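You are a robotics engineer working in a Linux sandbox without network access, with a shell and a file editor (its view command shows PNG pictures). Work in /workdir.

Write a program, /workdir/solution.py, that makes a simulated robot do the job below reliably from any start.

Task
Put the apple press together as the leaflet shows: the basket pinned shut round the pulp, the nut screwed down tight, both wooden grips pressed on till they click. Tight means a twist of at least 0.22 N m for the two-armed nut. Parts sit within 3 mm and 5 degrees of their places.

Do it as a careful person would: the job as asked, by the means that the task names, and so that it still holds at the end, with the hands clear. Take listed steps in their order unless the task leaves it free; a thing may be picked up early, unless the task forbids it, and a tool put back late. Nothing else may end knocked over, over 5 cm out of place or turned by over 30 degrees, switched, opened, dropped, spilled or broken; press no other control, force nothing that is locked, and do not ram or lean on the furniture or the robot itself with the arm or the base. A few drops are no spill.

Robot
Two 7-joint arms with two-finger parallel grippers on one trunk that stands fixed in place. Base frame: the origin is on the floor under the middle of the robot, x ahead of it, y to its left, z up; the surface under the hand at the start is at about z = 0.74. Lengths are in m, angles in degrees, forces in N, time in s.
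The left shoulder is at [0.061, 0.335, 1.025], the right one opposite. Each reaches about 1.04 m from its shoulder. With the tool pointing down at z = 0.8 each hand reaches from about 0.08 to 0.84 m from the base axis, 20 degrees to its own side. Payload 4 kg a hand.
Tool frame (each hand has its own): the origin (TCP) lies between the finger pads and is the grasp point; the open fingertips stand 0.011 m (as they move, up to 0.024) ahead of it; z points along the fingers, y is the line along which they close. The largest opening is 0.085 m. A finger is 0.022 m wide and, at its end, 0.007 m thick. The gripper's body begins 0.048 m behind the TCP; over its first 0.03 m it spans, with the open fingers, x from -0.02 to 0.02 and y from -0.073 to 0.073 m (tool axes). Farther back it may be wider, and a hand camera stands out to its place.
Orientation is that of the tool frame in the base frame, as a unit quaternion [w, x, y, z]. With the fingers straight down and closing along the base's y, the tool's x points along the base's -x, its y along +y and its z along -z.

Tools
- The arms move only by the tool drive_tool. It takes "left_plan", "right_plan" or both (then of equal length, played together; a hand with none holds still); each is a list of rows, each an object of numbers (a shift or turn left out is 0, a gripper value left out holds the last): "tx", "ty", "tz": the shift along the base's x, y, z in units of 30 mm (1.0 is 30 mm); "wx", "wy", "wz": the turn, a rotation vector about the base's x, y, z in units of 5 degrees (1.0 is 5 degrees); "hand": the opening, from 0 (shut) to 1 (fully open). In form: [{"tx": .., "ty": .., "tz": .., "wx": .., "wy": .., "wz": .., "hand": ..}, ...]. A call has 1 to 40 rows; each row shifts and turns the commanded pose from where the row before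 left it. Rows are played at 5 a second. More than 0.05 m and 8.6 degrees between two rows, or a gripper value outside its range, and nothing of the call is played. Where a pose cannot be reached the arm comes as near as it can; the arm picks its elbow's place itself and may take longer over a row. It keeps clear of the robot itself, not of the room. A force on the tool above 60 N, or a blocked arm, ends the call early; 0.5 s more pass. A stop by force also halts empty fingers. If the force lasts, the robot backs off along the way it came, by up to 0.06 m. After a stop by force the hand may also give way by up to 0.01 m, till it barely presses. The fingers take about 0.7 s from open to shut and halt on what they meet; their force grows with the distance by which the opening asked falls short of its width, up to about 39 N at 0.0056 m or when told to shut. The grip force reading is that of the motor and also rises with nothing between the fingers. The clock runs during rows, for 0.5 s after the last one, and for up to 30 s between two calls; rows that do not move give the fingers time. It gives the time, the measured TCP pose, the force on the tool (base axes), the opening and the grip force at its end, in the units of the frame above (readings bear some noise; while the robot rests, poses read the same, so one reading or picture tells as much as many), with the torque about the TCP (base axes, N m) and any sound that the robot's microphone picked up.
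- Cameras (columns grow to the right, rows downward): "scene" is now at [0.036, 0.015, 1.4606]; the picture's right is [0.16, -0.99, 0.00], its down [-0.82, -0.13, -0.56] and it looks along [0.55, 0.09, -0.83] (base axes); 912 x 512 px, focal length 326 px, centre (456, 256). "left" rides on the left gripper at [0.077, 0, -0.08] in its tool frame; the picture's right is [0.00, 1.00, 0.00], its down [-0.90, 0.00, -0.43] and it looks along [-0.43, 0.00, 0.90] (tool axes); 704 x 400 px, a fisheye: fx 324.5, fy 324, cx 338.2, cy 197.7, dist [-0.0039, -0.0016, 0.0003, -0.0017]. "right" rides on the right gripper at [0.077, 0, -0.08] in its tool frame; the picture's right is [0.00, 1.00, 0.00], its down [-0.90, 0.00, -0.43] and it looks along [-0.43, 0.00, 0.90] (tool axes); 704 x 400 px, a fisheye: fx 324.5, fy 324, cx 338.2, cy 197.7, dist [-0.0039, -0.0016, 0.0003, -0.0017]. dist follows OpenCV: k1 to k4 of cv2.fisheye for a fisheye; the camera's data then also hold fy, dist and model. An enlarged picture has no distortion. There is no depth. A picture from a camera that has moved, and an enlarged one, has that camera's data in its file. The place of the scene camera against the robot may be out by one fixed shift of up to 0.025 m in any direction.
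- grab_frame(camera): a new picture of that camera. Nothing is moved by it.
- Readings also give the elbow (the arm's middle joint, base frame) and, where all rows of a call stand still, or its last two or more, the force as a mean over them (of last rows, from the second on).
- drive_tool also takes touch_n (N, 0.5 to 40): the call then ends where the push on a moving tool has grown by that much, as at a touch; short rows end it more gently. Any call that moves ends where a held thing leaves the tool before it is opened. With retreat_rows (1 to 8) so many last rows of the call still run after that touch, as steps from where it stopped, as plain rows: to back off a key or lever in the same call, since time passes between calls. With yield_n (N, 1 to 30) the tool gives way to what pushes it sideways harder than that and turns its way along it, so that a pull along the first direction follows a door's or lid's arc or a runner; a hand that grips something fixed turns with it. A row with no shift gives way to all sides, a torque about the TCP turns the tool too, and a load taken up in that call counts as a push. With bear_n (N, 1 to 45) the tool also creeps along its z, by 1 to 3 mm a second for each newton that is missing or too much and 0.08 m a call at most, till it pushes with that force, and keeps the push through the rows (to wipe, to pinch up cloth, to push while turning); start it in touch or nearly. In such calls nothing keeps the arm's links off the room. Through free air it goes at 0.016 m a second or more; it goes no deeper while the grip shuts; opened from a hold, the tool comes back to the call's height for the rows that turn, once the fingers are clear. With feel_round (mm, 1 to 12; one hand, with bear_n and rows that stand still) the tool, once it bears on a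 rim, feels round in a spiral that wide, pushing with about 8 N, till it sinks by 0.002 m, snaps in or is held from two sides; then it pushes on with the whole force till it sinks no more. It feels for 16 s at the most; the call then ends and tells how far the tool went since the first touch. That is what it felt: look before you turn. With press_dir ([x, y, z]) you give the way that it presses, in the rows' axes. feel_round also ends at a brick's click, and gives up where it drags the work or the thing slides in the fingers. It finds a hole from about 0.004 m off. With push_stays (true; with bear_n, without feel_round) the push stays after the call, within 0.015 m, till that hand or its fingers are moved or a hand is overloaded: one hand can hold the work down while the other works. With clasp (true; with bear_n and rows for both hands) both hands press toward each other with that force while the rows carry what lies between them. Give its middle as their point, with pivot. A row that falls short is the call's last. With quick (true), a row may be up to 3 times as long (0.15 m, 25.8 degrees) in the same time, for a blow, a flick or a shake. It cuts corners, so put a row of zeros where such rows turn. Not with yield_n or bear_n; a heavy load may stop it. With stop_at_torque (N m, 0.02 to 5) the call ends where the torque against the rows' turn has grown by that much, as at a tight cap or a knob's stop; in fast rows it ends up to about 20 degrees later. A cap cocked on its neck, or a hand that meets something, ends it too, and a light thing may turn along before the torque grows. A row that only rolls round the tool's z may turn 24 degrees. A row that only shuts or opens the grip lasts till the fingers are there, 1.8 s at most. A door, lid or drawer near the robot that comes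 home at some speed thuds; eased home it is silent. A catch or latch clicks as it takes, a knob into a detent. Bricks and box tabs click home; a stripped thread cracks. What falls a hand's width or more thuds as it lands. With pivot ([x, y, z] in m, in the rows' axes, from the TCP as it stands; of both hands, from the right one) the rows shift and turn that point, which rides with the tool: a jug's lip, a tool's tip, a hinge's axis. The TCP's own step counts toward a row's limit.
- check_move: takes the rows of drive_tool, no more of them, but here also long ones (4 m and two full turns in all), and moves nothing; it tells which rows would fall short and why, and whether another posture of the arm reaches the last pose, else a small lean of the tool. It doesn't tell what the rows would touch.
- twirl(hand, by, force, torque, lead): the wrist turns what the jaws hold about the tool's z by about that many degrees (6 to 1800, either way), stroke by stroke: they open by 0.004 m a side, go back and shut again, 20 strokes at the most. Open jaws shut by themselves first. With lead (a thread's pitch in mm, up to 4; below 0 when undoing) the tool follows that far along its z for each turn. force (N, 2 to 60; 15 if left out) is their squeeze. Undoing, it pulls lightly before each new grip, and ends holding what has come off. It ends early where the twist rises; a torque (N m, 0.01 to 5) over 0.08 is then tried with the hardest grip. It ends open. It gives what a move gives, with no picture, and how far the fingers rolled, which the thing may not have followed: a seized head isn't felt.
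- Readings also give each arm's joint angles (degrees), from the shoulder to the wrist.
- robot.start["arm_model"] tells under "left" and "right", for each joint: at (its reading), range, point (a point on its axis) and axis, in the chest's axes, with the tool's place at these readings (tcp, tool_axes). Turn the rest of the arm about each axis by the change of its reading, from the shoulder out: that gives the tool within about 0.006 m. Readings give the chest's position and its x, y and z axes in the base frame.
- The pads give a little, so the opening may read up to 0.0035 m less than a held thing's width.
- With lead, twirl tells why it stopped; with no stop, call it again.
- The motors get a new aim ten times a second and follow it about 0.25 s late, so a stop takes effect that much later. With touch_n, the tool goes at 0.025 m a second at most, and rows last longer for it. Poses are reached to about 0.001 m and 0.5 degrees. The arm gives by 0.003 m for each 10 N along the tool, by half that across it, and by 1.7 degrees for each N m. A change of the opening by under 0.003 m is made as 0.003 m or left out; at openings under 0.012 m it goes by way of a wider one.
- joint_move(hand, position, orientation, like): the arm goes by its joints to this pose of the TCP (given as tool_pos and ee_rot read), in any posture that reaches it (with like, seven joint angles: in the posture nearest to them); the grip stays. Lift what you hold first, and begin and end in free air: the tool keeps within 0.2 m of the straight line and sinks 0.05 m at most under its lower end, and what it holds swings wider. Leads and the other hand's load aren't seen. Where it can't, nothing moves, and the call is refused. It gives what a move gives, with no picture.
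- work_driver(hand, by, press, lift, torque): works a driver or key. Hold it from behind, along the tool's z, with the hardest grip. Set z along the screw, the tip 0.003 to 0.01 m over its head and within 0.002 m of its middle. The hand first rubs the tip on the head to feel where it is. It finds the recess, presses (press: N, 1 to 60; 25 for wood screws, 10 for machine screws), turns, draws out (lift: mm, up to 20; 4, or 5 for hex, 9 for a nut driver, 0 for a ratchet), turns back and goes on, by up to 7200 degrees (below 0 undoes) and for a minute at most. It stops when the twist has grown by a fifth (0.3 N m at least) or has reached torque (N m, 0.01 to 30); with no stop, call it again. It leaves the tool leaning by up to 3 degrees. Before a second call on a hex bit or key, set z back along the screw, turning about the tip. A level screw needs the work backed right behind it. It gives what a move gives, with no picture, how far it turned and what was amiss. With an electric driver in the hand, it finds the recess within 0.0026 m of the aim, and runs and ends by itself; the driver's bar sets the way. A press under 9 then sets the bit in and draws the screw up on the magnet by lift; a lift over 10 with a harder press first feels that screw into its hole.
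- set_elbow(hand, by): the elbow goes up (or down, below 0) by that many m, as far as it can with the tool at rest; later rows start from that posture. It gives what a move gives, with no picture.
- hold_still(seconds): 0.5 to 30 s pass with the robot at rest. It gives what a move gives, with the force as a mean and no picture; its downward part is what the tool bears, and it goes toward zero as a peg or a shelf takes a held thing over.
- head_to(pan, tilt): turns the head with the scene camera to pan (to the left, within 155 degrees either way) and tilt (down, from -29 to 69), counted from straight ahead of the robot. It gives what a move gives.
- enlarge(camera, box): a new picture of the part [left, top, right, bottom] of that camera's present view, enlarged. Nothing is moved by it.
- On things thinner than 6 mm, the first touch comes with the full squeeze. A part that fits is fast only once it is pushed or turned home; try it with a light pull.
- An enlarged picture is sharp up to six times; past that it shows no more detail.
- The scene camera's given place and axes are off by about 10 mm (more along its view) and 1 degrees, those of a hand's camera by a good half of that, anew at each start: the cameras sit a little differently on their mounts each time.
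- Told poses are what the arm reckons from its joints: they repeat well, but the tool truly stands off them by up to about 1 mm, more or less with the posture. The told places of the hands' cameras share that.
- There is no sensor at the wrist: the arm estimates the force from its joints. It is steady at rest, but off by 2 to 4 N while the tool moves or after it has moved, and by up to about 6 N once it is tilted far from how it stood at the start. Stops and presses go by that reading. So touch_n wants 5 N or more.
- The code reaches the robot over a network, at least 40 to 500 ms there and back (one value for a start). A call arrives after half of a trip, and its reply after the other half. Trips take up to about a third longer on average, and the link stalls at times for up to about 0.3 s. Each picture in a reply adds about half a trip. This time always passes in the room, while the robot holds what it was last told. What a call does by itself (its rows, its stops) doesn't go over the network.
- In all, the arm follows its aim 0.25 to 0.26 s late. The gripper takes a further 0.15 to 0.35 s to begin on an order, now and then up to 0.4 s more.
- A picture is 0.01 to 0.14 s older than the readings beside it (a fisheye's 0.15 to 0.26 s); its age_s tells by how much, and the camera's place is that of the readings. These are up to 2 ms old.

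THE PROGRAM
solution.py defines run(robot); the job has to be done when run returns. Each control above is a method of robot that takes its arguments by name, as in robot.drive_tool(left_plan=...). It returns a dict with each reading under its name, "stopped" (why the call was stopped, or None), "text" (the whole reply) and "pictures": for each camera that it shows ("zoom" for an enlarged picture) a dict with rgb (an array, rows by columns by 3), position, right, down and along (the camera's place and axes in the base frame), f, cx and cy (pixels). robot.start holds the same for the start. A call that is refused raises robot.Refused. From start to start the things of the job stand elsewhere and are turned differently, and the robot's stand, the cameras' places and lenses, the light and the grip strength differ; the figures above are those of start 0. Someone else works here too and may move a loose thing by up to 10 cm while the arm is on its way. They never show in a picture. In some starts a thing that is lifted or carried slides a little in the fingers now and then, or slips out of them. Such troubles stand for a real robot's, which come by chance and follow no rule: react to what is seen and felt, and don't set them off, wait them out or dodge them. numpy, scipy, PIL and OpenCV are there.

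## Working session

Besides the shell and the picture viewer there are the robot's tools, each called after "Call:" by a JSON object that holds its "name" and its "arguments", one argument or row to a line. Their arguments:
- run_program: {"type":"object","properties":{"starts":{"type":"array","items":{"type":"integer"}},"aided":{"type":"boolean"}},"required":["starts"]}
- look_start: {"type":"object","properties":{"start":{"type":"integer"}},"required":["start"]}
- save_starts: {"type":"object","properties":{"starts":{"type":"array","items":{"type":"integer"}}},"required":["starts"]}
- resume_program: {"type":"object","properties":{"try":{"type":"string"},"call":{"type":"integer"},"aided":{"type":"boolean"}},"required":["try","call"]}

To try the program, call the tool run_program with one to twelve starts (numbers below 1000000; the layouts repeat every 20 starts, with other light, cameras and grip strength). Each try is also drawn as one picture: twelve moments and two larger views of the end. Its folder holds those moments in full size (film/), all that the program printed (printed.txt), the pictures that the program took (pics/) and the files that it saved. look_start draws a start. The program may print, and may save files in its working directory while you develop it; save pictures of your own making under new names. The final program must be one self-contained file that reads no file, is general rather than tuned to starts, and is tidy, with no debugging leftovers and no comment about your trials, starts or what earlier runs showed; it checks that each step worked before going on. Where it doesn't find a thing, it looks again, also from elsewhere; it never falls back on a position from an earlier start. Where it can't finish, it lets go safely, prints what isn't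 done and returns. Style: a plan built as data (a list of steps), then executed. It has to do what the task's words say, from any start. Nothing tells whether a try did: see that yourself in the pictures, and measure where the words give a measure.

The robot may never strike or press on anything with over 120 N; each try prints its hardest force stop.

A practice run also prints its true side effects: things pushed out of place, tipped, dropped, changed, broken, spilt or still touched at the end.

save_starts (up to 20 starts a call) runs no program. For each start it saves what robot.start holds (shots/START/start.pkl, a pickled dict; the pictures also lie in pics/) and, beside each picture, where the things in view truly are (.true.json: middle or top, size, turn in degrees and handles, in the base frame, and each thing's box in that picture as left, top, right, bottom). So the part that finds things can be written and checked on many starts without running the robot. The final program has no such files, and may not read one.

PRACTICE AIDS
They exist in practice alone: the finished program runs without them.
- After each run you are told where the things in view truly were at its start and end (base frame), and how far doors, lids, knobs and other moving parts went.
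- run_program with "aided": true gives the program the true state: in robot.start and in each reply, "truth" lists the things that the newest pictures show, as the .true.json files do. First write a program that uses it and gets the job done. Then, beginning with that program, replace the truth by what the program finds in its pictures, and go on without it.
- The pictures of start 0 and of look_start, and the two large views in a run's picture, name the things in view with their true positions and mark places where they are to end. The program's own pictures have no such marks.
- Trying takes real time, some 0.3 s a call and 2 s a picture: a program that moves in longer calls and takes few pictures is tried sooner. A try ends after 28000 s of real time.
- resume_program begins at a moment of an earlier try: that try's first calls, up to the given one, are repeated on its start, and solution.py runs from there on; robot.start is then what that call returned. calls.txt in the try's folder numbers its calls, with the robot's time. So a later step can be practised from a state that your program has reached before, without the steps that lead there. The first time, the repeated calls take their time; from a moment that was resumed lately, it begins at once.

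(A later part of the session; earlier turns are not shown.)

```bash
cd /workdir/dev; cat p4_job.py
```

```text
# ---------------------------------------------------------------------------------------- parts

def upright(*yaws, height=0):
    return [pose((0, 0, TABLE + height * MM), yaw * Z) for yaw in yaws or (0,)]


def lying(radius, middle):
    return [pose((0, 0, TABLE + radius * MM), yaw * Z) @ pose(turn=90 * Y) @ pose(-middle * MM * Z)
            for yaw in range(0, 360, 15)]


def pinch(at, depth, width, yaw, pitch=0):
    """The tool's pose in a part's frame, with the fingertips so deep (mm) below the point at (mm)."""
    reach = fingertip(width) - depth * MM / 2 / np.cos(np.radians(pitch))
    return pose((np.array(at) - depth / 2 * Z) * MM) @ pointing(yaw, pitch) @ pose(-reach * Z)


@dataclass
class Kind:
    """What parts of one sort have in common.

    margin: half the width of its slimmest telling feature. rests: the poses it takes on the table.
    width: its size between the fingers. grasps: tool poses in its frame. turns: yaws that serve as well on the press.
    """
    shape: Shape
    margin: float
    rests: list
    width: float = 0
    grasps: list = ()
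    turns: tuple = (0,)


ROUND = tuple(range(0, 360, 15))


def half_kind(shape):
    return Kind(shape, 4 * MM, upright(*range(0, 360, 6)), 9 * MM,
                [pinch((60.2, 0, 85), 17, 8 * MM, yaw, 25) for yaw in (-90, 90)])


def round_kind(shape, margin, rests, width, top, depth, pitch=0, yaws=ROUND):
    return Kind(shape, margin * MM, rests, width * MM,
                [pinch((0, 0, top), depth, width * MM, yaw, pitch) for yaw in yaws], ROUND)


PIN_KIND = round_kind(PIN, 2.5, upright(height=4), 15, 54, 19)
SPACER_KIND = round_kind(SPACER, 3, upright(), 50, 15, 13.5)
GRIP_KIND = round_kind(GRIP, 3, upright(), 24, 42, 30)
HOLDER_KIND = Kind(HOLDER, 4 * MM, upright(*range(0, 90, 10)))
KINDS = {
    "pan": Kind(PAN, 6 * MM, upright(*range(0, 360, 6))),
    "leaflet": Kind(LEAFLET, 10 * MM, upright(*range(-40, 41, 4))),
    "black-eyed half": half_kind(BLACK_HALF),
    "red-eyed half": half_kind(RED_HALF),
    "disc": round_kind(DISC, 5, upright(), 40, 32, 13, pitch=25),
    "first holder": HOLDER_KIND, "second holder": HOLDER_KIND,
    "first pin": PIN_KIND, "second pin": PIN_KIND,
    "nut": round_kind(NUT, 3, upright(*range(0, 180, 6)), 31, 24, 20, yaws=(0, 180)),
    "first spacer": SPACER_KIND, "second spacer": SPACER_KIND,
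    "washer": round_kind(WASHER, 2.5, upright(), 38, 8, 7),
    "first grip": GRIP_KIND, "second grip": GRIP_KIND,
}


@dataclass(eq=False)
class Part:
    """frame is where it was last seen, known tells whether that still holds.

    Once it is on the press it rides on the pan, at the pose fitted in the pan's frame.
    """
    name: str
    kind: Kind
    frame: np.ndarray = None
    known: bool = False
    fitted: np.ndarray = None


# ---------------------------------------------------------------------------------------- bench

OVERLOOKS = [(0.5, 0.1), (0.5, 0.4), (0.48, -0.18), (0.66, 0.1), (0.35, 0.25), (0.35, -0.05),
             (0.62, -0.32), (0.62, 0.5), (0.36, 0.52), (0.38, -0.38)]
PARKED = {"left": pose((0.36, 0.5, 1.1)) @ pointing(200), "right": pose((0.36, -0.42, 1.1)) @ pointing(165)}
ON_TABLE = (10, 10, 0.3, 0, 0, 10)


def camera_over(point, height, yaw, pitch):
    """The tool's pose that has its camera straight over a point, at a height."""
    tool = pointing(yaw, pitch)
    return pose(np.array([point[0], point[1], height]) - (tool @ CAMERA)[:3, 3]) @ tool


class Bench:
    """The robot's two hands and what it knows of the things on the table."""

    def __init__(self, robot):
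        readings = dict(robot.start)
        self.hands = {side: Hand(robot, side, readings) for side in SHOULDERS}
        self.parts = {name: Part(name, kind) for name, kind in KINDS.items()}
        self.pan = self.parts["pan"]

    def scenery(self, *left_out):
        return [(part.kind.shape, part.frame) for part in self.parts.values() if part.known and part not in left_out]

    def room(self, hand, *left_out):
        """Gives a function that tells how much room the hand and its load have at some poses, up to 0.03 m."""
        things = self.scenery(hand.load, *left_out)
        tree = cKDTree(np.concatenate([carry(frame, shape.cloud) for shape, frame in things] + [-Z[None]]))

        def room_at(tools, opening):
            body = hand_shape(round(opening / MM)).cloud
            if hand.load:
                body = np.concatenate([body, carry(hand.hold, hand.load.kind.shape.cloud)])
            return min(0.03, *(tree.query(carry(tool, body), distance_upper_bound=0.03)[0].min() for tool in tools))
        return room_at

    def travel(self, hand, goal):
        """Goes to a pose in free air: up as far as needed, across, and down."""
        room_at, start = self.room(hand), hand.tool
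        wanted = min(0.02, room_at([start], hand.opening), room_at([goal], hand.opening)) - MM
        lowest = max(start[2, 3], goal[2, 3])
        legs = [start, goal]
        for height in np.arange(lowest, 1.2, 0.02):
            if room_at(hand.path(*legs, 0.02), hand.opening) >= wanted:
                break
            legs = [raised(end, height - end[2, 3]) for end in (start, goal)]
        for leg in (*legs, goal):
            if not np.allclose(leg, hand.tool, atol=0.01) or leg is goal and apart(leg, hand.tool) > 2 * MM:
                if not hand.move(leg):
                    raise Trouble(f"the {hand.side} arm was stopped on its way")

    def take_hand(self, side):
        """Gives a hand, with the other one out of its way."""
        for other in self.hands.values():
            if other.side != side:
                self.travel(other, PARKED[other.side])
        return self.hands[side]

    def side_for(self, point):
        return "left" if point[1] > 0.08 else "right"

    # Finding things

    def fit(self, view, part, start, spread, **options):
        return refine([view], part.kind.shape, start, spread, blockers=self.scenery(part), **options)

    def is_taken(self, part, frame):
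        """Whether a part at this pose would lie in another thing that is known."""
        points = carry(frame, part.kind.shape.cloud)[:, :2]
        return any(np.mean(cKDTree(carry(place, shape.cloud)[:, :2]).query(points)[0] < 7 * MM) > 0.3
                   for shape, place in self.scenery(part) if (part.kind.shape, shape) != (PIN, HOLDER))

    def spot(self, hand, view, part, around, reach, rests):
        """Searches a picture round a point of the table, and confirms the best places in enlarged ones."""
        kind, shape = part.kind, part.kind.shape
        shifts = grid(1.3 * kind.margin, reach * X, reach * Y)
        frames = [pose((around[0], around[1], 0)) @ rest for rest in rests]
        for score, frame in search(view, shape, frames, shifts, kind.margin)[:5]:
            note('cand', part.name, round(score, 2), frame[:2, 3] * 1000, self.is_taken(part, frame)) if score > 0.2 else 0
            if score < 0.22 or self.is_taken(part, frame):
                continue
            if self.confirm(hand, part, frame):
                return True
        return False

    def confirm(self, hand, part, start):
        kind = part.kind
        view = hand.look(carry(start, kind.shape.middle), 1.2 * kind.shape.radius + 0.012)
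        _, frame = search(view, kind.shape, [start], grid(kind.margin / 2, 0.012 * X, 0.012 * Y), kind.margin)[0]
        fit = self.fit(view, part, frame, (10, 10, 0.3 if hand.calibrated else 12, 0, 0, 10), reach=max(kind.margin, 3 * MM))
        score = contrast(view, kind.shape, fit.frame, np.zeros((1, 3)), 0.7 * kind.margin)[0]
        note("confirm", part.name, round(score, 2), round(fit.quality, 2))
        if score < 0.2 or fit.quality < 0.35 or score * fit.quality < 0.13:
            return False
        part.frame, part.known = fit.frame, True
        return True

    def find(self, parts, spots):
        """Looks down on one spot of the table after another until all these parts are known."""
        for spot in spots:
            hand = self.take_hand(self.side_for(spot))
            yaw = bearing(np.append(spot, 0) - SHOULDERS[hand.side]) + 180
            self.travel(hand, camera_over(spot, 1.18, yaw, 14))
            view = hand.look(np.append(spot, TABLE), 0.3)
            for part in parts:
                if not part.known:
                    self.spot(hand, view, part, spot, 0.2, part.kind.rests)
            if all(part.known for part in parts):
                return
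        raise NotDone("not found: " + ", ".join(part.name for part in parts if not part.known))

    def find_again(self, part):
        last = part.frame[:2, 3]
        part.known = False
        self.find([part], [last] + sorted(OVERLOOKS, key=lambda spot: np.linalg.norm(spot - last))[:2])

    def move_pan(self, frame):
        self.pan.frame = frame
        for part in self.parts.values():
            if part.fitted is not None:
                part.frame = frame @ part.fitted

    def see_pan(self, hand):
        view = hand.look(carry(self.pan.frame, 0.08 * Z), 0.13)
        fit = self.fit(view, self.pan, self.pan.frame, (4, 4, 0, 0, 0, 2))
        if fit.quality < 0.3:
            raise Trouble("the pan isn't where it was")
        self.move_pan(fit.frame)
        return view

    # Handling things

    def strain(self, hand, tool):
        return (hand.wrist(tool) / 110) ** 6 + (hand.wrist(tool) / 300) ** 2

    def best_pose(self, hand, tools, opening, *left_out):
        """Of some poses of the tool, the index and cost of the one with most room and an easy wrist."""
        room_at = self.room(hand, *left_out)
        costs = [self.strain(hand, tool) + max(0.015 - room_at([tool], opening), 0) ** 2 * 2e4 for tool in tools]
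        return int(np.argmin(costs)), min(costs)

    def pick(self, side, part, seat):
        kind = part.kind
        opening = min(kind.width + 0.02, WIDEST)
        for _ in range(4):
            if not part.known:
                self.find_again(part)
            hand = self.take_hand(side)
            grasps = [grasp for grasp in kind.grasps
                      if min(self.strain(hand, seat @ pose(turn=yaw * Z) @ grasp) for yaw in kind.turns) < 3]
            grasp = grasps[self.best_pose(hand, [part.frame @ grasp for grasp in grasps], opening, part)[0]]
            hand.spread(opening)
            before = part.frame
            self.travel(hand, raised(part.frame @ grasp, 0.07))
            part.known = self.confirm(hand, part, before)
            if part.known and apart(before, part.frame) < 0.015:
                break
        else:
            raise Trouble(f"the {part.name} doesn't stay put")
        goal = part.frame @ grasp
        hand.move(raised(goal, 0.05))
        if hand.feel(goal, 5 * MM) > 3 * MM:
            hand.move(raised(hand.tool, 0.07))
            raise Trouble(f"the fingers met something on their way to the {part.name}")
        hand.spread(0)
        if abs(hand.opening - kind.width) > 4 * MM:
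            hand.spread(opening)
            hand.move(raised(hand.tool, 0.07))
            part.known = False
            raise Trouble(f"the fingers missed the {part.name}")
        hand.load, hand.hold = part, inverse(grasp)
        hand.move(raised(hand.tool, 0.04), 0.01)
        self.see_load(hand)
        return hand

    def see_load(self, hand):
        """Measures how the part lies in the fingers; it may have slid down."""
        part, shape = hand.load, hand.load.kind.shape
        view = hand.look(carry(part.frame, shape.middle), 1.15 * shape.radius + 0.005)
        fits = [self.fit(view, part, raised(part.frame, -drop * MM), (1.5, 0.5, 3, 1, 2, 1.5), axes=hand.tool, reach=3 * MM)
                for drop in (0, 5, 10)]
        best = max(fits, key=lambda fit: fit.quality)
        if best.quality > 0.3:
            part.frame, hand.hold = best.frame, inverse(hand.tool) @ best.frame
        note("hold", part.name, np.array([f.quality for f in fits]), 'hold', (inverse(hand.hold)[:3, 3] * 1000).round(1))
        return view

    def carry_to(self, hand, seat, height):
        """Brings the load to so high over its seat (a pose on the pan), looking at the pan on the way.

        Gives the seat, turned as suits the hand.
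        """
        part = hand.load
        seats = [seat @ pose(turn=yaw * Z) for yaw in part.kind.turns]
        tools = [self.pan.frame @ seat @ inverse(hand.hold) for seat in seats]
        room_at = self.room(hand)
        hand.load = None
        best = self.best_pose(hand, tools, hand.opening, part)[0]
        hand.load = part
        self.travel(hand, raised(tools[best], height))
        self.see_pan(hand)
        self.see_load(hand)
        return seats[best]

    def lower(self, hand, seat, nudges=((0, 0),), slack=2.5 * MM):
        """Lowers the load onto its seat; where it lands high, it is tried again a little aside."""
        part = hand.load
        for x, y in nudges:
            goal = self.pan.frame @ seat @ at(x, y, 0) @ inverse(hand.hold)
            hand.move(raised(goal, hand.tool[2, 3] - goal[2, 3]))
            hand.feel(raised(goal, -4 * MM))
            note("rest", part.name, (x, y), (hand.tool[:3, 3] - goal[:3, 3]) * 1000)
            self.see_load(hand)
            high = part.frame[2, 3] - (self.pan.frame @ seat)[2, 3]
            if high < slack:
                return True
            hand.move(raised(hand.tool, 8 * MM))
            self.see_pan(hand)
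            self.see_load(hand)
        return False

    def let_go(self, hand):
        part = hand.load
        hand.spread(part.kind.width + 0.012)
        hand.move(raised(hand.tool, 0.075), 0.02)

    def sits(self, hand, part, seat, yaw=None):
        """Looks whether a part sits on its seat, and if so, books it as a part of the press."""
        yaw = lean_and_yaw(hand.tool)[1] if yaw is None else yaw
        self.travel(hand, camera_over(self.pan.frame[:3, 3], 1.11, yaw, 20))
        part.frame, part.known = self.pan.frame @ seat, True
        view = self.see_pan(hand)
        fit = self.fit(view, part, self.pan.frame @ seat, (3, 3, 2, 2, 2, 3))
        error = inverse(self.pan.frame @ seat) @ fit.frame
        note("sits", part.name, round(fit.quality, 2), error[:3, 3] * 1000, tilt(error), bearing(error[:3, 0]))
        part.frame, part.fitted = fit.frame, inverse(self.pan.frame) @ fit.frame
        return True


# ---------------------------------------------------------------------------------------- steps

def survey(bench):
    bench.find([bench.pan], OVERLOOKS)


def calibrate(bench, side):
    """Learns how a hand's camera sits on its mount, from views of the pan from several sides."""
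    hand, pan = bench.take_hand(side), bench.pan
    middle = bearing(pan.frame[:3, 3] - SHOULDERS[side]) + 180
    views = []
    for turn, pitch, height, aside in ((-110, 25, 1.1, 0), (-40, 0, 1.09, 0.07), (40, 25, 1.14, 0), (110, 0, 1.09, 0.07)):
        bench.travel(hand, camera_over(pan.frame[:3, 3] - aside * toward(middle + turn), height, middle + turn, pitch))
        views.append(hand.look(carry(pan.frame, 0.08 * Z), 0.13))
    start = raised(pan.frame, TABLE - pan.frame[2, 3])
    fit = refine(views, PAN, start, (10, 10, 0.3, 0, 0, 3), reach=12 * MM, mount_spread=(6, 6, 12, 1, 1, 1))
    note("mount", side, round(fit.quality, 2), fit.change[:3, 3] * 1000, Rotation.from_matrix(fit.change[:3, :3]).as_rotvec(degrees=True))
    pan.frame, hand.mount, hand.calibrated = fit.frame, hand.mount @ fit.change, True


def find_parts(bench):
    bench.find([bench.parts["leaflet"]], OVERLOOKS[3:] + OVERLOOKS[:3])
    bench.find([part for part in bench.parts.values() if not part.known], OVERLOOKS[1:] + OVERLOOKS[:1])


def set_on(bench, side, name, seat, height):
    part = bench.parts[name]
    hand = bench.pick(side, part, bench.pan.frame @ seat)
    seat = bench.carry_to(hand, seat, height)
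    bench.lower(hand, seat, ((0, 0), (0.7, 0), (-0.7, 0), (1.5, 0), (-1.5, 0), (0.5, 1), (0.5, -1)))
    bench.let_go(hand)
    bench.sits(hand, part, seat)


def screw_down(bench):
    hand, nut = bench.take_hand("right"), bench.parts["nut"]
    yaw = bearing(nut.frame[:3, 3] - SHOULDERS["right"]) + 180
    goal = pose(nut.frame[:3, 3]) @ pinch((0, 0, 24), 5, NUT_KIND.width, yaw)
    hand.spread(0.045)
    bench.travel(hand, raised(goal, 0.04))
    hand.feel(goal)
    for _ in range(6):
        reply = hand.call("twirl", hand="right", by=1800, force=20, torque=0.33, lead=2)
        if "rose to the torque" in reply["text"]:
            break
    hand.move(raised(hand.tool, 0.075), 0.02)
    hand.spread(0.06)
    bench.travel(hand, camera_over(nut.frame[:3, 3], 1.11, yaw, 20))
    view = bench.see_pan(hand)
    frames = [bench.pan.frame @ at(0, 0, 160, yaw) for yaw in range(0, 180, 5)]
    _, frame = search(view, NUT, frames, np.zeros((1, 3)), 3 * MM)[0]
    fit = bench.fit(view, nut, frame, (1, 1, 3, 0, 0, 5))
    nut.frame, nut.fitted = fit.frame, inverse(bench.pan.frame) @ fit.frame


def press_grip(bench, name, end):
    part = bench.parts[name]
    seat = bench.parts["nut"].fitted @ at(53 * end, 0, 20)
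    hand = bench.pick("right", part, bench.pan.frame @ seat)
    seat = bench.carry_to(hand, seat, 0.04)
    bench.lower(hand, seat, ((0, 0), (0, 0), (0, 0)), 7 * MM)
    reply = hand.drive([{"tx": 0.0}] * 8, bear_n=19)
    bench.let_go(hand)
    bench.sits(hand, part, seat)


def at(x, y, z, yaw=0):
    return pose(np.array([x, y, z]) * MM, yaw * Z)


NUT_KIND = KINDS["nut"]
PLAN = [
    ("find the pan", survey, ()),
    ("calibrate right", calibrate, ("right",)),
    ("calibrate left", calibrate, ("left",)),
    ("find the parts", find_parts, ()),
    ("black half", set_on, ("left", "black-eyed half", at(-1, 0, 30, 180), 0.08)),
    ("red half", set_on, ("left", "red-eyed half", at(1, 0, 30), 0.105)),
    ("pin", set_on, ("left", "first pin", at(0.5, 80, 71), 0.05)),
    ("pin", set_on, ("left", "second pin", at(0.5, -80, 71), 0.05)),
    ("disc", set_on, ("right", "disc", at(0, 0, 90), 0.11)),
    ("spacer", set_on, ("right", "first spacer", at(0, 0, 122), 0.08)),
    ("spacer", set_on, ("right", "second spacer", at(0, 0, 137), 0.065)),
    ("washer", set_on, ("right", "washer", at(0, 0, 152), 0.05)),
    ("nut", set_on, ("right", "nut", at(0, 0, 172), 0.03)),
    ("screw", screw_down, ()),
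    ("grip", press_grip, ("first grip", 1)),
    ("grip", press_grip, ("second grip", -1)),
]


def run(robot):
    bench = Bench(robot)
    for title, action, arguments in PLAN:
        for attempt in range(4):
            note("STEP", title, attempt)
            try:
                action(bench, *arguments)
                break
            except Trouble as trouble:
                note("TROUBLE", trouble)
            except NotDone as trouble:
                note("NOTDONE", trouble)
                if "half" in str(trouble) or "find" in title:
                    return
                break
    for side in SHOULDERS:
        bench.take_hand(side)
```

```bash
cd /workdir/dev; cat dbg.py; echo ------; cat e3.py; echo ------; cat rp.py; echo -----; cat lg.sh; echo ----; cat t8.py
```

```text
# ===== development wrapper =====
import pickle as _pk, time as _tm, traceback as _tb, os as _os
np.set_printoptions(precision=2, suppress=True, linewidth=220)
_ST = {"t": 0.0, "truth": None, "n": 0, "rec": [], "log": "log.txt", "pics": 0}
def note(*a):
    with open(_ST["log"], "a") as f: print("%6.1f" % _ST["t"], *a, file=f)
def _truth_frame(t):
    n=t['name']; c=np.array([*t['centre'][:2],t['foot_top_z'][0]]); y=t['yaw']
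    if 'pan' in n: return 'PAN',pose(c+.0131*toward(y+90),Z*(y-90))
    if 'half' in n: return ('BLACK_HALF' if 'black' in n else 'RED_HALF'),pose(c-.028*toward(y+90),Z*(y+90))
    for k,s in (('holder','HOLDER'),('brass','PIN'),('disc','DISC'),('spacer','SPACER'),('washer','WASHER'),('nut','NUT'),('grip','GRIP'),('leaflet','LEAFLET')):
        if k in n: return s,pose(c,Z*(y+90*(s=='LEAFLET')))
    return None,None
def _watch(r):
    seen = _ST.setdefault("seen", [])
    for t in r["truth"]:
        c = np.array(t["centre"]); same = [u for u in seen if u["name"] == t["name"]]
        near = min(same, key=lambda u: np.linalg.norm(c - u["centre"]), default=None)
        if near and np.linalg.norm(c - near["centre"]) < .004 and abs(near["tilt"] - t["tilt"]) < 4: continue
        held = any(h + "_tool_pos" in r and r[h + "_grasp_force"] > 8 and np.linalg.norm(c - r[h + "_tool_pos"]) < .075 for h in ("left", "right"))
        if held or "left_tool_pos" not in r: continue
        if _ST["n"] > 40: note("      TRUTH", t["name"], np.round(c * 1000), "tilt", t["tilt"], "yaw", t["yaw"], "foot", t["foot_top_z"][0])
        seen.append(t)
class _Spy:
    def __init__(s, robot): s._r = robot; s.start = robot.start; s.Refused = getattr(robot, "Refused", RuntimeError)
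    def __getattr__(s, name):
        def f(**k):
            r = getattr(s._r, name)(**k); _ST["n"] += 1; _ST["t"] = r.get("time_s", _ST["t"])
            if r.get("truth"): _ST["truth"] = r["truth"]; _watch(r)
            q = dict(r); q["pictures"] = {c: {**p, "rgb": cv2.imencode(".png", p["rgb"], [cv2.IMWRITE_PNG_COMPRESSION, 1])[1]} for c, p in (r.get("pictures") or {}).items()}
            _ST["rec"].append((name, k, q))
            h = k.get("hand") or k.get("camera") or ("left" if "left_plan" in k else "right")
            extra = [l[:150] for l in r["text"].split("\n") if l and not l.startswith(("left_", "right_", "chest", "head", "time_s", "left joints", "right joints"))]
            if name == "enlarge": return r
            if h + "_tool_pos" not in r: note("#%d" % _ST["n"], name, extra); return r
            w, x, y, z = r[h + "_ee_rot"]; T = pose(r[h + "_tool_pos"], Rotation.from_quat([x, y, z, w]).as_rotvec(degrees=True)); l, yw = lean_and_yaw(T)
            o = {a: b for a, b in k.items() if not a.endswith("_plan") and a != "hand"}
            note("    #%d" % _ST["n"], name[:5], h[0], np.round(T[:3, 3] * 1000, 1), "yaw %.1f lean %.1f" % (yw, np.linalg.norm(l)), "F", r[h + "_ft_force"], "w", r[h + "_grip_width"], "j7", r[h + "_joint angles"][6], o or "", extra or "")
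            return r
        return f
_refine = refine
def refine(views, shape, start, *a, **k):
    t0 = _tm.time(); fit = _refine(views, shape, start, *a, **k)
    nm = [n for n, s in globals().items() if s is shape and n.isupper()]; nm = nm[0] if nm else "?"; out = ""
    c = [(t, _truth_frame(t)[1]) for t in _ST["truth"] or [] if _truth_frame(t)[0] == nm]
    if c:
        t, T = min(c, key=lambda x: np.linalg.norm(x[1][:3, 3] - fit.frame[:3, 3]))
        out = "| true-err %s yaw %.1f truetilt %s" % (np.round((fit.frame[:3, 3] - T[:3, 3]) * 1000, 1), wrap(bearing(fit.frame[:3, 0]) - bearing(T[:3, 0])), t["tilt"])
    note("  fit #%d" % _ST["n"], nm, "q %.2f" % fit.quality, np.round(fit.frame[:3, 3] * 1000, 1), "yaw %.1f tilt %.1f" % (bearing(fit.frame[:3, 0]), tilt(fit.frame)), "d", np.round((fit.frame[:3, 3] - start[:3, 3]) * 1000, 1), out)
    if "hook" in _ST: _ST["hook"](views, shape, start, fit, a, k)
    return fit
_run = run
def run(robot):
    try: _run(_Spy(robot))
    except Exception: note(_tb.format_exc()); print(_tb.format_exc())
    finally:
        if "hook" not in _ST: _pk.dump((dict(robot.start), _ST["rec"]), open("rec.pkl", "wb"))
------

def run(robot):
    readings = dict(robot.start); r = robot.grab_frame(camera="right"); readings.update(r)
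    hand = Hand(robot, "right", readings)
    def tr():
        t = {t["name"]: t for t in hand.call("hold_still", seconds=0.5)["truth"]}
        return t["two-armed nut"], t["iron press pan"]
    def rep(*a):
        n, p = tr(); note("M", *a, "yaw %.2f" % lean_and_yaw(hand.tool)[1], readings["right_ft_force"], "nut", n["yaw"], n["tilt"], n["foot_top_z"], "pan", p["yaw"], p["centre"]); return n
    nut, pan = tr(); note(nut, pan)
    hand.spread(0.042)
    F = pose((*nut["centre"][:2], nut["foot_top_z"][0]), nut["yaw"] * Z)
    g = min([F @ pinch((0, 0, 24), 19, 0.042, y) for y in (0, 180)], key=lambda t: abs(hand.wrist(t) - 114))
    note("wrist", hand.wrist(g))
    hand.move(raised(g, 0.04)); hand.move(raised(g, 0.016))
    for i in range(16):
        g = raised(g, -0.001 * (i < 12))
        hand.move(raised(g, 0.016)); hand.feel(g, 0.004)
        r = hand.drive([{"wz": -228 / 12 / 5}] * 12, stop_at_torque=0.35)
        rep(i, r["stopped"], r["right_moment"])
        if r["stopped"]: break
        hand.drive([{"tz": 0.016 / 0.03}, {"tz": 0.0}] + [{"wz": 228 / 10 / 5}] * 10)
    def st(d):
        hand.drive([{"wz": -d / 5}, {"wz": 0.0}, {"wz": 0.0}])
        m = np.array([hand.call("hold_still", seconds=0.5)["right_moment"] for _ in range(8)])
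        rep(d, m.mean(0), m[:, 2].std().round(2))
    for d in [0, -5, -5]: st(d)
    for d in [2] * 9: st(d)
------
# offline helpers on a recorded run
import glob,pickle,sys,os,time
src=''.join(open('/workdir/dev/'+f).read() for f in ('p1_shapes.py','p2_vision.py','p3_motion.py','p4_job.py','dbg.py'))
exec(src)
from sheet import sheet
_ST['log']='/tmp/replay.txt'
def rec(run):
    a,*b=str(run).split('.'); d=glob.glob(f'/workdir/runs/{int(a):03d}_start'+(b[0] if b else '*'))[0]; return pickle.load(open(d+'/rec.pkl','rb'))
def dec(r):
    r=dict(r); r['pictures']={c:{**p,'rgb':cv2.imdecode(p['rgb'],1)} for c,p in r['pictures'].items()}; return r
def overlay(v,items,up=1,blockers=()):
    im=cv2.resize(v.lens['rgb'],None,fx=up,fy=up,interpolation=cv2.INTER_CUBIC)
    im=(255*(im/255.)**.75).astype(np.uint8)
    for s,T,*col in items:
        e=visible_edges(v,s,T,3000,[v.fingers,*blockers] if v.fingers else [])
        for (x,y),r in zip(v.project(carry(T,e.points)),e.rim): cv2.circle(im,(int((x+.5)*up),int((y+.5)*up)),1,col[0] if col else (0,255,255) if r else (255,255,0),-1)
    return im
class Stop(BaseException): pass
class Fake:
    Refused=RuntimeError
    def __init__(s,run,until=10**9): s.start,s.rec=rec(run); s.i=0; s.until=until
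    def __getattr__(s,name):
        def f(**k):
            if s.i>=min(len(s.rec),s.until): raise Stop('end')
            n,kk,r=s.rec[s.i]; s.i+=1
            if n!=name: raise Stop(f'diverged at {s.i}: {n} vs {name}')
            return dec(r)
        return f
def replay(run_no,until=10**9):
    F=[]; open(_ST['log'],'w'); _ST.update(n=0,rec=[],hook=lambda views,shape,start,fit,a,k:F.append(dict(n=_ST['n'],views=views,shape=shape,start=start,fit=fit,a=a,k=k,truth=_ST['truth'])))
    try: run(Fake(run_no,until))
    except Stop as e: print(e)
    return F
def show(F,ns,cols=3,w=640):
    ims=[]
    for n in ns:
        L=[f for f in F if f['n']==n]; by={}
        for f in L:
            if id(f['shape']) not in by or f['fit'].quality>by[id(f['shape'])]['fit'].quality: by[id(f['shape'])]=f
        v=L[0]['views'][-1]; im=overlay(v,[])
        for f in by.values():
            e=visible_edges(v,f['shape'],f['fit'].frame,3000,[v.fingers,*f['k'].get('blockers',())])
            for (x,y),r in zip(v.project(carry(f['fit'].frame,e.points)),e.rim): cv2.circle(im,(int(x+.5),int(y+.5)),1,(0,255,255) if r else (255,255,0),-1)
        cv2.putText(im,str(n),(10,30),0,1,(255,255,255),2); ims.append(im)
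    if os.path.exists('/tmp/a.png'): os.remove('/tmp/a.png')
    sheet(ims,cols,w=w,h=w)
-----
# lg.sh RUN START [width]: log without plain moves
grep -v "^ *[0-9.]*     #[0-9]* drive.*j7 [-0-9.]*  *$" /workdir/runs/$(printf %03d $1)_start$2/log.txt | sed 's/np.float32//g; s/the force on the tool changed by as much as was asked.*/TOUCH/; s/stopped in row//; s/true-err/E/; s/truetilt/tt/' | cut -c1-${3:-200}
----
from rp import *
rows=[]
for s in (2,3,4,5,8,10,12,13):
    st,R=rec(f'13.{s}')
    for name,k,r in R:
        if name!='drive_tool': continue
        side='left' if 'left_plan' in k else 'right'
        w,x,y,z=r[side+'_ee_rot']; T=pose(r[side+'_tool_pos'],Rotation.from_quat([x,y,z,w]).as_rotvec(degrees=True))
        line=T[:3,3]-.3095*T[:3,2]-SHOULDERS[side]; D=np.linalg.norm(line); a=unit(line)
        c=np.clip((.3143**2+D*D-.4208**2)/(2*.3143*D),-1,1); f=c*a-np.sqrt(1-c*c)*unit(Z-a*a[2]); x,y,z=f@T[:3,:3]
        J=r[side+'_joint angles']; j7=J[6]*(1 if side=='right' else -1)
        rows.append((D,np.degrees(np.arccos(z)),J[5],wrap(np.degrees(np.arctan2(y,x))-j7),wrap(lean_and_yaw(T)[1]-bearing(T[:3,3]-SHOULDERS[side])-180-j7),J[4],J[3],j7,'out of reach' in r['text']))
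A=np.array(rows,float)
print('bend err',np.percentile(A[:,2]-A[:,1],[0,1,10,50,90,99,100]))
print('roll err',np.percentile(abs(A[:,3]),[50,90,99,100]),'yaw-based',np.percentile(abs(A[:,4]),[50,90,99,100]))
print('j5',np.percentile(abs(A[:,5]),[50,90,99,100]),'j6 min',A[:,2].min(),'j7',np.percentile(abs(A[:,7]),[50,90,99,100]))
print(A[A[:,8]>0][::3]); print(A[np.argsort(-abs(A[:,3]))[:6]])
```

```bash
cd /workdir; ls runs; ls runs/013_start2; sh dev/lg.sh 13 2 170 | head -150
```

```text
002_start0
003_start0
004_start0
005_start0
006_start0
007_start0
008_start0
009_start0
010_start0
011_start1
012_start2
012_start3
012_start4
012_start5
013_start10
013_start11
013_start12
013_start13
013_start2
013_start3
013_start4
013_start5
013_start6
013_start7
013_start8
013_start9
014_start2
015_start2
calls.txt
film
film.png
log.txt
pics
printed.txt
rec.pkl
solution.py
   0.0 STEP find the pan 0
  11.9 cand pan 0.77 [429.8  92.2] False
  11.9   fit #4 PAN q 0.65 [427.6  96.2 741.2] yaw -155.1 tilt 0.0 d [0.8 4.  1.2] | E [-3.3 -5.3  1.2] yaw -0.1 tt 0
  11.9 confirm pan 0.88 0.65
  11.9 STEP calibrate right 0
  36.9   fit #13 PAN q 0.80 [431.3 101.5 739.9] yaw -155.1 tilt 0.0 d [ 3.7  5.2 -0.1] | E [ 0.4 -0.1 -0.1] yaw -0.1 tt 0
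  36.9 mount right 0.8 [-0.45 -3.77  6.39] [ 0.06  0.12 -0.26]
  36.9 STEP calibrate left 0
  64.5   fit #22 PAN q 0.77 [432.2 101.7 739.9] yaw -154.9 tilt 0.0 d [ 0.9  0.2 -0.1] | E [ 1.4  0.2 -0.1] yaw 0.1 tt 0
  64.5 mount left 0.77 [-1.75  0.21  0.36] [ 0.29 -0.76 -0.32]
  64.5 STEP find the parts 0
  70.2 cand leaflet 0.57 [738. 126.] False
  70.2   fit #25 LEAFLET q 0.55 [739.2 124.2 740. ] yaw -1.3 tilt 0.0 d [1.2 8.2 0. ] | E [ 0.2 -0.8  0. ] yaw -0.3 tt 0
  70.2 confirm leaflet 0.56 0.55
  75.4 cand black-eyed half 0.82 [526.  337.6] False
  75.4   fit #28 BLACK_HALF q 0.88 [525.5 338.8 739.8] yaw 5.8 tilt 0.0 d [-0.5 -0.8 -0.2] | E [ 0.3 -0.3 -0.2] yaw -0.2 tt 0
  75.4 confirm black-eyed half 0.97 0.88
  75.4 cand red-eyed half 0.52 [468.8 332.4] False
  75.4   fit #29 RED_HALF q 0.82 [468.  332.2 739.8] yaw 177.0 tilt 0.0 d [ 3.2 -0.2 -0.2] | E [ 0.1 -0.3 -0.2] yaw -0.0 tt 0
  75.4 confirm red-eyed half 0.87 0.82
  75.4 cand disc 0.25 [558.5 322. ] False
  75.4   fit #30 DISC q 0.10 [563.6 321.6 740. ] yaw 2.6 tilt 0.0 d [-2.4  2.1  0. ] | E [ 16.6 423.6   0. ] yaw 89.6 tt 0
  75.4 confirm disc 0.07 0.1
  75.4 cand disc 0.25 [448.  341.5] False
  75.4   fit #31 DISC q 0.15 [443.8 332.8 740. ] yaw -1.0 tilt 0.0 d [ 3.3 -1.2 -0. ] | E [-103.2  434.8   -0. ] yaw 86.0 tt 0
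  75.4 confirm disc 0.21 0.15
  75.4 cand disc 0.24 [669. 374.] False
  75.4   fit #32 DISC q 0.15 [676.5 375.5 740. ] yaw 6.6 tilt 0.0 d [-5.  -3.5 -0. ] | E [129.5 477.5  -0. ] yaw 93.6 tt 0
  75.4 confirm disc 0.13 0.15
  75.4 cand first holder 0.7 [676.8 400. ] False
  75.4   fit #33 HOLDER q 0.99 [676.3 401.4 739.9] yaw 81.4 tilt 0.0 d [ 1.5 -0.6 -0.1] | E [ 0.3 -0.6 -0.1] yaw -179.6 tt 0
  75.4 confirm first holder 0.77 0.99
  75.4 cand second holder 0.7 [676.8 400. ] True
  75.4 cand second holder 0.59 [458.4 509.2] False
  75.4   fit #34 HOLDER q 0.99 [455.7 512.9 739.8] yaw -6.1 tilt 0.0 d [-0.7 -0.3 -0.2] | E [ 0.7 -0.1 -0.2] yaw 89.9 tt 0
  75.4 confirm second holder 0.92 0.99
  75.4 cand first pin 0.31 [457.75 510.5 ] False
  75.4   fit #35 PIN q 0.98 [455.8 513.  744. ] yaw 0.7 tilt 0.0 d [ 0.5 -1.2 -0. ] | E [ 0.8  0.  -0. ] yaw 96.7 tt 0
  75.4 confirm first pin 0.36 0.98
  75.4 cand second pin 0.31 [457.75 510.5 ] True
  75.4 cand second pin 0.29 [435. 283.] True
  75.4 cand second pin 0.28 [675.5  403.25] False
  75.4   fit #36 PIN q 0.54 [686.7 403.9 744. ] yaw 7.4 tilt 0.0 d [2.4 0.6 0. ] | E [10.7  1.9  0. ] yaw 106.4 tt 0
  75.4 confirm second pin 0.24 0.54
  75.4 cand nut 0.21 [464.9 208.9] True
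  75.4 cand nut 0.21 [472.7 400. ] True
  75.4 cand first spacer 0.32 [445.4 509.2] True
  75.4 cand first spacer 0.3 [558.5 279.1] True
  75.4 cand first spacer 0.29 [667.7 407.8] True
  75.4 cand second spacer 0.32 [445.4 509.2] True
  75.4 cand second spacer 0.3 [558.5 279.1] True
  75.4 cand second spacer 0.29 [667.7 407.8] True
  75.4 cand washer 0.31 [305.  341.5] False
  75.4   fit #37 WASHER q 0.03 [307.7 338.4 740. ] yaw -0.1 tilt 0.0 d [0.2 0.7 0. ] | E [-88.3 597.4   0. ] yaw 101.9 tt 0
  75.4 confirm washer 0.34 0.03
  75.4 cand washer 0.3 [308.25 279.75] False
  75.4   fit #38 WASHER q 0.02 [303.4 279.5 740. ] yaw 0.1 tilt 0.0 d [ 1.4 -0.2 -0. ] | E [-92.6 538.5  -0. ] yaw 102.1 tt 0
  75.4 confirm washer 0.32 0.02
  75.4 cand washer 0.29 [324.5  331.75] False
  75.4   fit #39 WASHER q 0.02 [322.5 333.9 740. ] yaw 0.1 tilt 0.0 d [ 0.5 -0.4 -0. ] | E [-73.5 592.9  -0. ] yaw 102.1 tt 0
  75.4 confirm washer 0.31 0.02
  75.4 cand first grip 0.5 [695.  415.6] True
  75.4 cand first grip 0.49 [441.5 528.7] True
  75.4 cand first grip 0.48 [578.  368.8] True
  75.4 cand second grip 0.5 [695.  415.6] True
  75.4 cand second grip 0.49 [441.5 528.7] True
  75.4 cand second grip 0.48 [578.  368.8] True
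 105.4 cand disc 0.77 [ 545. -102.] False
 105.4   fit #43 DISC q 0.94 [ 547. -103.  740.] yaw -6.8 tilt 0.0 d [-3.  -3.5 -0. ] | E [ 0. -1. -0.] yaw 80.2 tt 0
 105.4 confirm disc 0.8 0.94
 105.4 cand nut 0.37 [ 370.8 -121.5] False
 105.4   fit #44 NUT q 0.72 [ 368.3 -122.9  739.9] yaw 69.6 tilt 0.0 d [ 0.5  0.1 -0.1] | E [-0.7  0.1 -0.1] yaw 179.6 tt 0
 105.4 confirm nut 0.51 0.72
 105.4 cand first spacer 0.86 [ 448.8 -168.3] False
 105.4   fit #45 SPACER q 0.98 [ 448.6 -169.   740.1] yaw -0.6 tilt 0.0 d [-0.2  0.8  0.1] | E [-0.4 -1.   0.1] yaw 96.4 tt 0
 105.4 confirm first spacer 0.85 0.98
 105.4 cand second spacer 0.86 [ 448.8 -168.3] True
 105.4 cand second spacer 0.74 [452.7 -70.8] False
 105.4   fit #46 SPACER q 0.96 [450.3 -70.5 740.1] yaw -2.5 tilt 0.0 d [-0.9 -1.2  0.1] | E [ 0.3 -0.5  0.1] yaw 87.5 tt 0
 105.4 confirm second spacer 0.72 0.96
 105.4 cand washer 0.81 [ 395.5 -258. ] False
 105.4   fit #47 WASHER q 0.97 [ 395.5 -259.6  739.9] yaw -2.2 tilt 0.0 d [-0.  -0.4 -0.1] | E [-0.5 -0.6 -0.1] yaw 99.8 tt 0
 105.4 confirm washer 0.9 0.97
 105.4 cand first grip 0.79 [ 620.4 -226.8] False
 105.4   fit #48 GRIP q 0.82 [ 621.4 -226.3  739.9] yaw 9.5 tilt 0.0 d [ 1.  -1.  -0.1] | E [-0.6 -1.3 -0.1] yaw 87.5 tt 0
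 105.4 confirm first grip 1.0 0.82
 105.4 cand second grip 0.79 [ 620.4 -226.8] True
 105.4 cand second grip 0.69 [ 667.2 -277.5] False
 105.4   fit #49 GRIP q 0.86 [ 666.3 -279.5  739.9] yaw 10.7 tilt 0.0 d [-2.4 -0.5 -0.1] | E [-0.7 -1.5 -0.1] yaw 63.7 tt 0
 105.4 confirm second grip 0.98 0.86
 123.1 cand second pin 0.25 [539.75 285.25] True
 123.1 cand second pin 0.25 [591.75 -49.5 ] False
 123.1   fit #53 PIN q 0.20 [591.5 -59.2 744. ] yaw -0.6 tilt 0.0 d [-0.3  0.3 -0. ] | E [ -84.5 -461.2   -0. ] yaw 98.4 tt 0
 123.1 confirm second pin 0.17 0.2
 123.1 cand second pin 0.21 [565.75 -36.5 ] False
 128.2 cand second pin 0.25 [509.25 383.25] False
 128.2   fit #56 PIN q 0.33 [518.6 388.8 744. ] yaw 4.4 tilt 0.0 d [0.6 0.5 0. ] | E [  63.6 -124.2    0. ] yaw 100.4 tt 0
 128.2 confirm second pin 0.26 0.33
 128.2 cand second pin 0.23 [450.75 376.75] True
 128.2 cand second pin 0.22 [470.25 399.5 ] True
 140.4       TRUTH cassia jar [ 883. -435.  795.] tilt 0 yaw -102.0 foot 0.74
 140.4 cand second pin 0.25 [ 587.5 -157.5] False
 140.4   fit #62 PIN q 0.31 [ 584.8 -151.   744. ] yaw 1.0 tilt 0.0 d [-0.2  0.2 -0. ] | E [ -91.2 -553.    -0. ] yaw 100.0 tt 0
 140.4 confirm second pin 0.16 0.31
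 140.4 cand second pin 0.24 [ 558.25 -170.5 ] False
 140.4   fit #63 PIN q 0.32 [ 560.2 -164.7  744. ] yaw -0.2 tilt 0.0 d [ 0.7 -0.4  0. ] | E [-115.8 -566.7    0. ] yaw 98.8 tt 0
 140.4 confirm second pin 0.15 0.32
 140.4 cand second pin 0.21 [ 623.25 -238.75] True
 148.6 cand second pin 0.33 [675.25 402.5 ] False
 148.6   fit #67 PIN q 0.92 [675.6 401.5 744. ] yaw 3.7 tilt 0.0 d [-0.9  1.5 -0. ] | E [-0.4 -0.5 -0. ] yaw 102.7 tt 0
 148.6 confirm second pin 0.35 0.92
 148.6 STEP black half 0
 157.4   fit #70 BLACK_HALF q 0.97 [525.6 338.9 739.6] yaw 5.8 tilt 0.0 d [-1.9 -1.9 -0.2] | E [ 0.4 -0.2 -0.4] yaw -0.2 tt 0
 157.4 confirm black-eyed half 0.67 0.97
 163.4     #72 drive l [584.7 351.1 829.9] yaw 95.4 lean 25.1 F [1.0, 1.0, 3.0] w 0.0293 j7 114.6 {'touch_n': 6} 
 167.4   fit #75 BLACK_HALF q 0.94 [525.5 338.1 779.7] yaw 6.0 tilt 1.2 d [-0.4 -1.3  0.4] | E [-0.6 -1.  -0.3] yaw -0.0 tt 1
 167.4   fit #75 BLACK_HALF q 0.93 [525.6 338.  779.6] yaw 6.0 tilt 1.2 d [-0.4 -1.3  5.3] | E [-0.6 -1.  -0.4] yaw -0.0 tt 1
 167.4   fit #75 BLACK_HALF q 0.62 [525.9 338.4 772.9] yaw 5.9 tilt 0.4 d [-0.1 -1.   3.6] | E [-0.3 -0.7 -7.1] yaw -0.1 tt 1
 167.4 hold black-eyed half [0.94 0.93 0.62] hold [58.9  6.3 90.9]
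 173.4   fit #78 PAN q 0.78 [432.6 101.9 739.9] yaw -155.3 tilt 0.0 d [ 0.4  0.2 -0. ] | E [ 1.7  0.4 -0.1] yaw -0.3 tt 0
 173.4   fit #79 BLACK_HALF q 0.91 [432.9 102.2 850.3] yaw 25.1 tilt 0.1 d [-0.2  0.2  0.4] | E [ 1.2 -0.9  0.3] yaw 0.1 tt 1
 173.4   fit #79 BLACK_HALF q 0.90 [432.7 102.  850.1] yaw 25.1 tilt 0.1 d [-0.3 -0.   5.2] | E [ 1.1 -1.2  0.1] yaw 0.1 tt 1
 173.4   fit #79 BLACK_HALF q 0.54 [432.6 102.3 843.8] yaw 25.3 tilt 0.4 d [-0.5  0.3  4. ] | E [ 0.9 -0.9 -6.2] yaw 0.3 tt 1
 173.4 hold black-eyed half [0.91 0.9  0.54] hold [58.9  6.1 90.5]
 183.8     #81 drive l [484.4 131.8 859.8] yaw 113.9 lean 24.3 F [-0.8, -0.6, 2.5] w 0.0095 j7 80.2 {'touch_n': 6} [" 30 (left hand): TOUCH
 183.8 rest black-eyed half (0, 0) [-0.06 -0.68 -0.61]
 183.8   fit #82 BLACK_HALF q 0.87 [432.9 101.4 770.2] yaw 24.8 tilt 0.4 d [-0.2 -0.6  0.8] | E [ 0.2 -0.7  0.2] yaw -0.2 tt 1
 183.8   fit #82 BLACK_HALF q 0.89 [432.8 101.2 769.9] yaw 24.8 tilt 0.5 d [-0.3 -0.8  5.6] | E [ 0.2 -0.9 -0.1] yaw -0.2 tt 1
 183.8   fit #82 BLACK_HALF q 0.54 [433.  101.6 762.4] yaw 25.8 tilt 0.3 d [-0.2 -0.5  3. ] | E [ 0.3 -0.6 -7.6] yaw 0.8 tt 1
 183.8 hold black-eyed half [0.87 0.89 0.54] hold [58.9  6.3 90.4]
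 186.7       TRUTH basket half with black eyes [458. 114. 813.] tilt 0 yaw -65.0 foot 0.77
 190.8   fit #86 PAN q 0.74 [432.2 101.6 739.9] yaw -154.9 tilt 0.0 d [-0.5 -0.3  0. ] | E [ 1.3  0.1 -0.1] yaw 0.1 tt 0
 190.8   fit #86 BLACK_HALF q 0.92 [432.6 101.6 769.8] yaw 24.8 tilt 0.3 d [-0.5 -0.4 -0.1] | E [-0.  -0.6 -0.2] yaw -0.2 tt 0
 190.8 sits black-eyed half 0.92 [-0.6  -0.21 -0.06] 0.31905634299535723 -0.3089888243646977
 190.8 STEP red half 0
 196.1   fit #89 RED_HALF q 0.88 [468.  331.6 739.6] yaw 177.1 tilt 0.0 d [-0.  -0.7 -0.2] | E [ 0.1 -1.  -0.4] yaw 0.1 tt 0
 196.1 confirm red-eyed half 0.56 0.88
 202.1     #91 drive l [408.7 340.9 828.4] yaw 86.8 lean 24.8 F [-1.2, 0.1, 2.5] w 0.0289 j7 131.7 {'touch_n': 6} 
 206.0   fit #94 RED_HALF q 0.87 [468.4 330.2 780.4] yaw 175.9 tilt 0.2 d [ 0.1 -1.1  1.4] | E [ 0.5 -0.8  0.4] yaw -0.1 tt 1
 206.0   fit #94 RED_HALF q 0.87 [468.4 330.1 780.2] yaw 175.9 tilt 0.3 d [ 0.1 -1.2  6.2] | E [ 0.5 -0.9  0.2] yaw -0.1 tt 1
 206.0   fit #94 RED_HALF q 0.63 [468.  330.2 773.4] yaw 176.2 tilt 0.1 d [-0.3 -1.1  4.4] | E [ 0.1 -0.8 -6.6] yaw 0.2 tt 1
 206.0 hold red-eyed half [0.87 0.87 0.63] hold [60.1 -5.9 89.1]
 214.8   fit #98 PAN q 0.76 [432.4 101.6 739.9] yaw -155.0 tilt 0.0 d [ 0.3 -0.   0. ] | E [ 1.6  0.  -0.1] yaw -0.0 tt 0
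 214.8   fit #99 RED_HALF q 0.87 [432.  101.5 874.7] yaw -154.7 tilt 1.4 d [1.  0.2 0.2] | E [ 2.8 -0.8 -0.3] yaw -0.7 tt 1
 214.8   fit #99 RED_HALF q 0.85 [432.1 101.4 874.5] yaw -154.7 tilt 1.4 d [1.1 0.2 5.1] | E [ 3.  -0.9 -0.5] yaw -0.7 tt 1
 214.8   fit #99 RED_HALF q 0.62 [431.7 101.4 866.3] yaw -154.2 tilt 0.8 d [0.7 0.2 1.8] | E [ 2.5 -0.8 -8.7] yaw -0.2 tt 1
 214.8 hold red-eyed half [0.87 0.85 0.62] hold [59.  -5.6 90.3]
 227.2     #101 drive l [376.1  81.3 858.5] yaw 116.3 lean 24.7 F [-0.6, -1.0, 3.4] w 0.0095 j7 51.5 {'touch_n': 6} [" 37 (left hand): TOUCH
 227.2 rest red-eyed half (0, 0) [ 0.38 -0.   -1.7 ]
 227.2   fit #102 RED_HALF q 0.87 [432.3 100.6 769.5] yaw -155.3 tilt 0.1 d [ 0.  -0.1  1.1] | E [ 1.  -1.2 -0.5] yaw -0.3 tt 0
```

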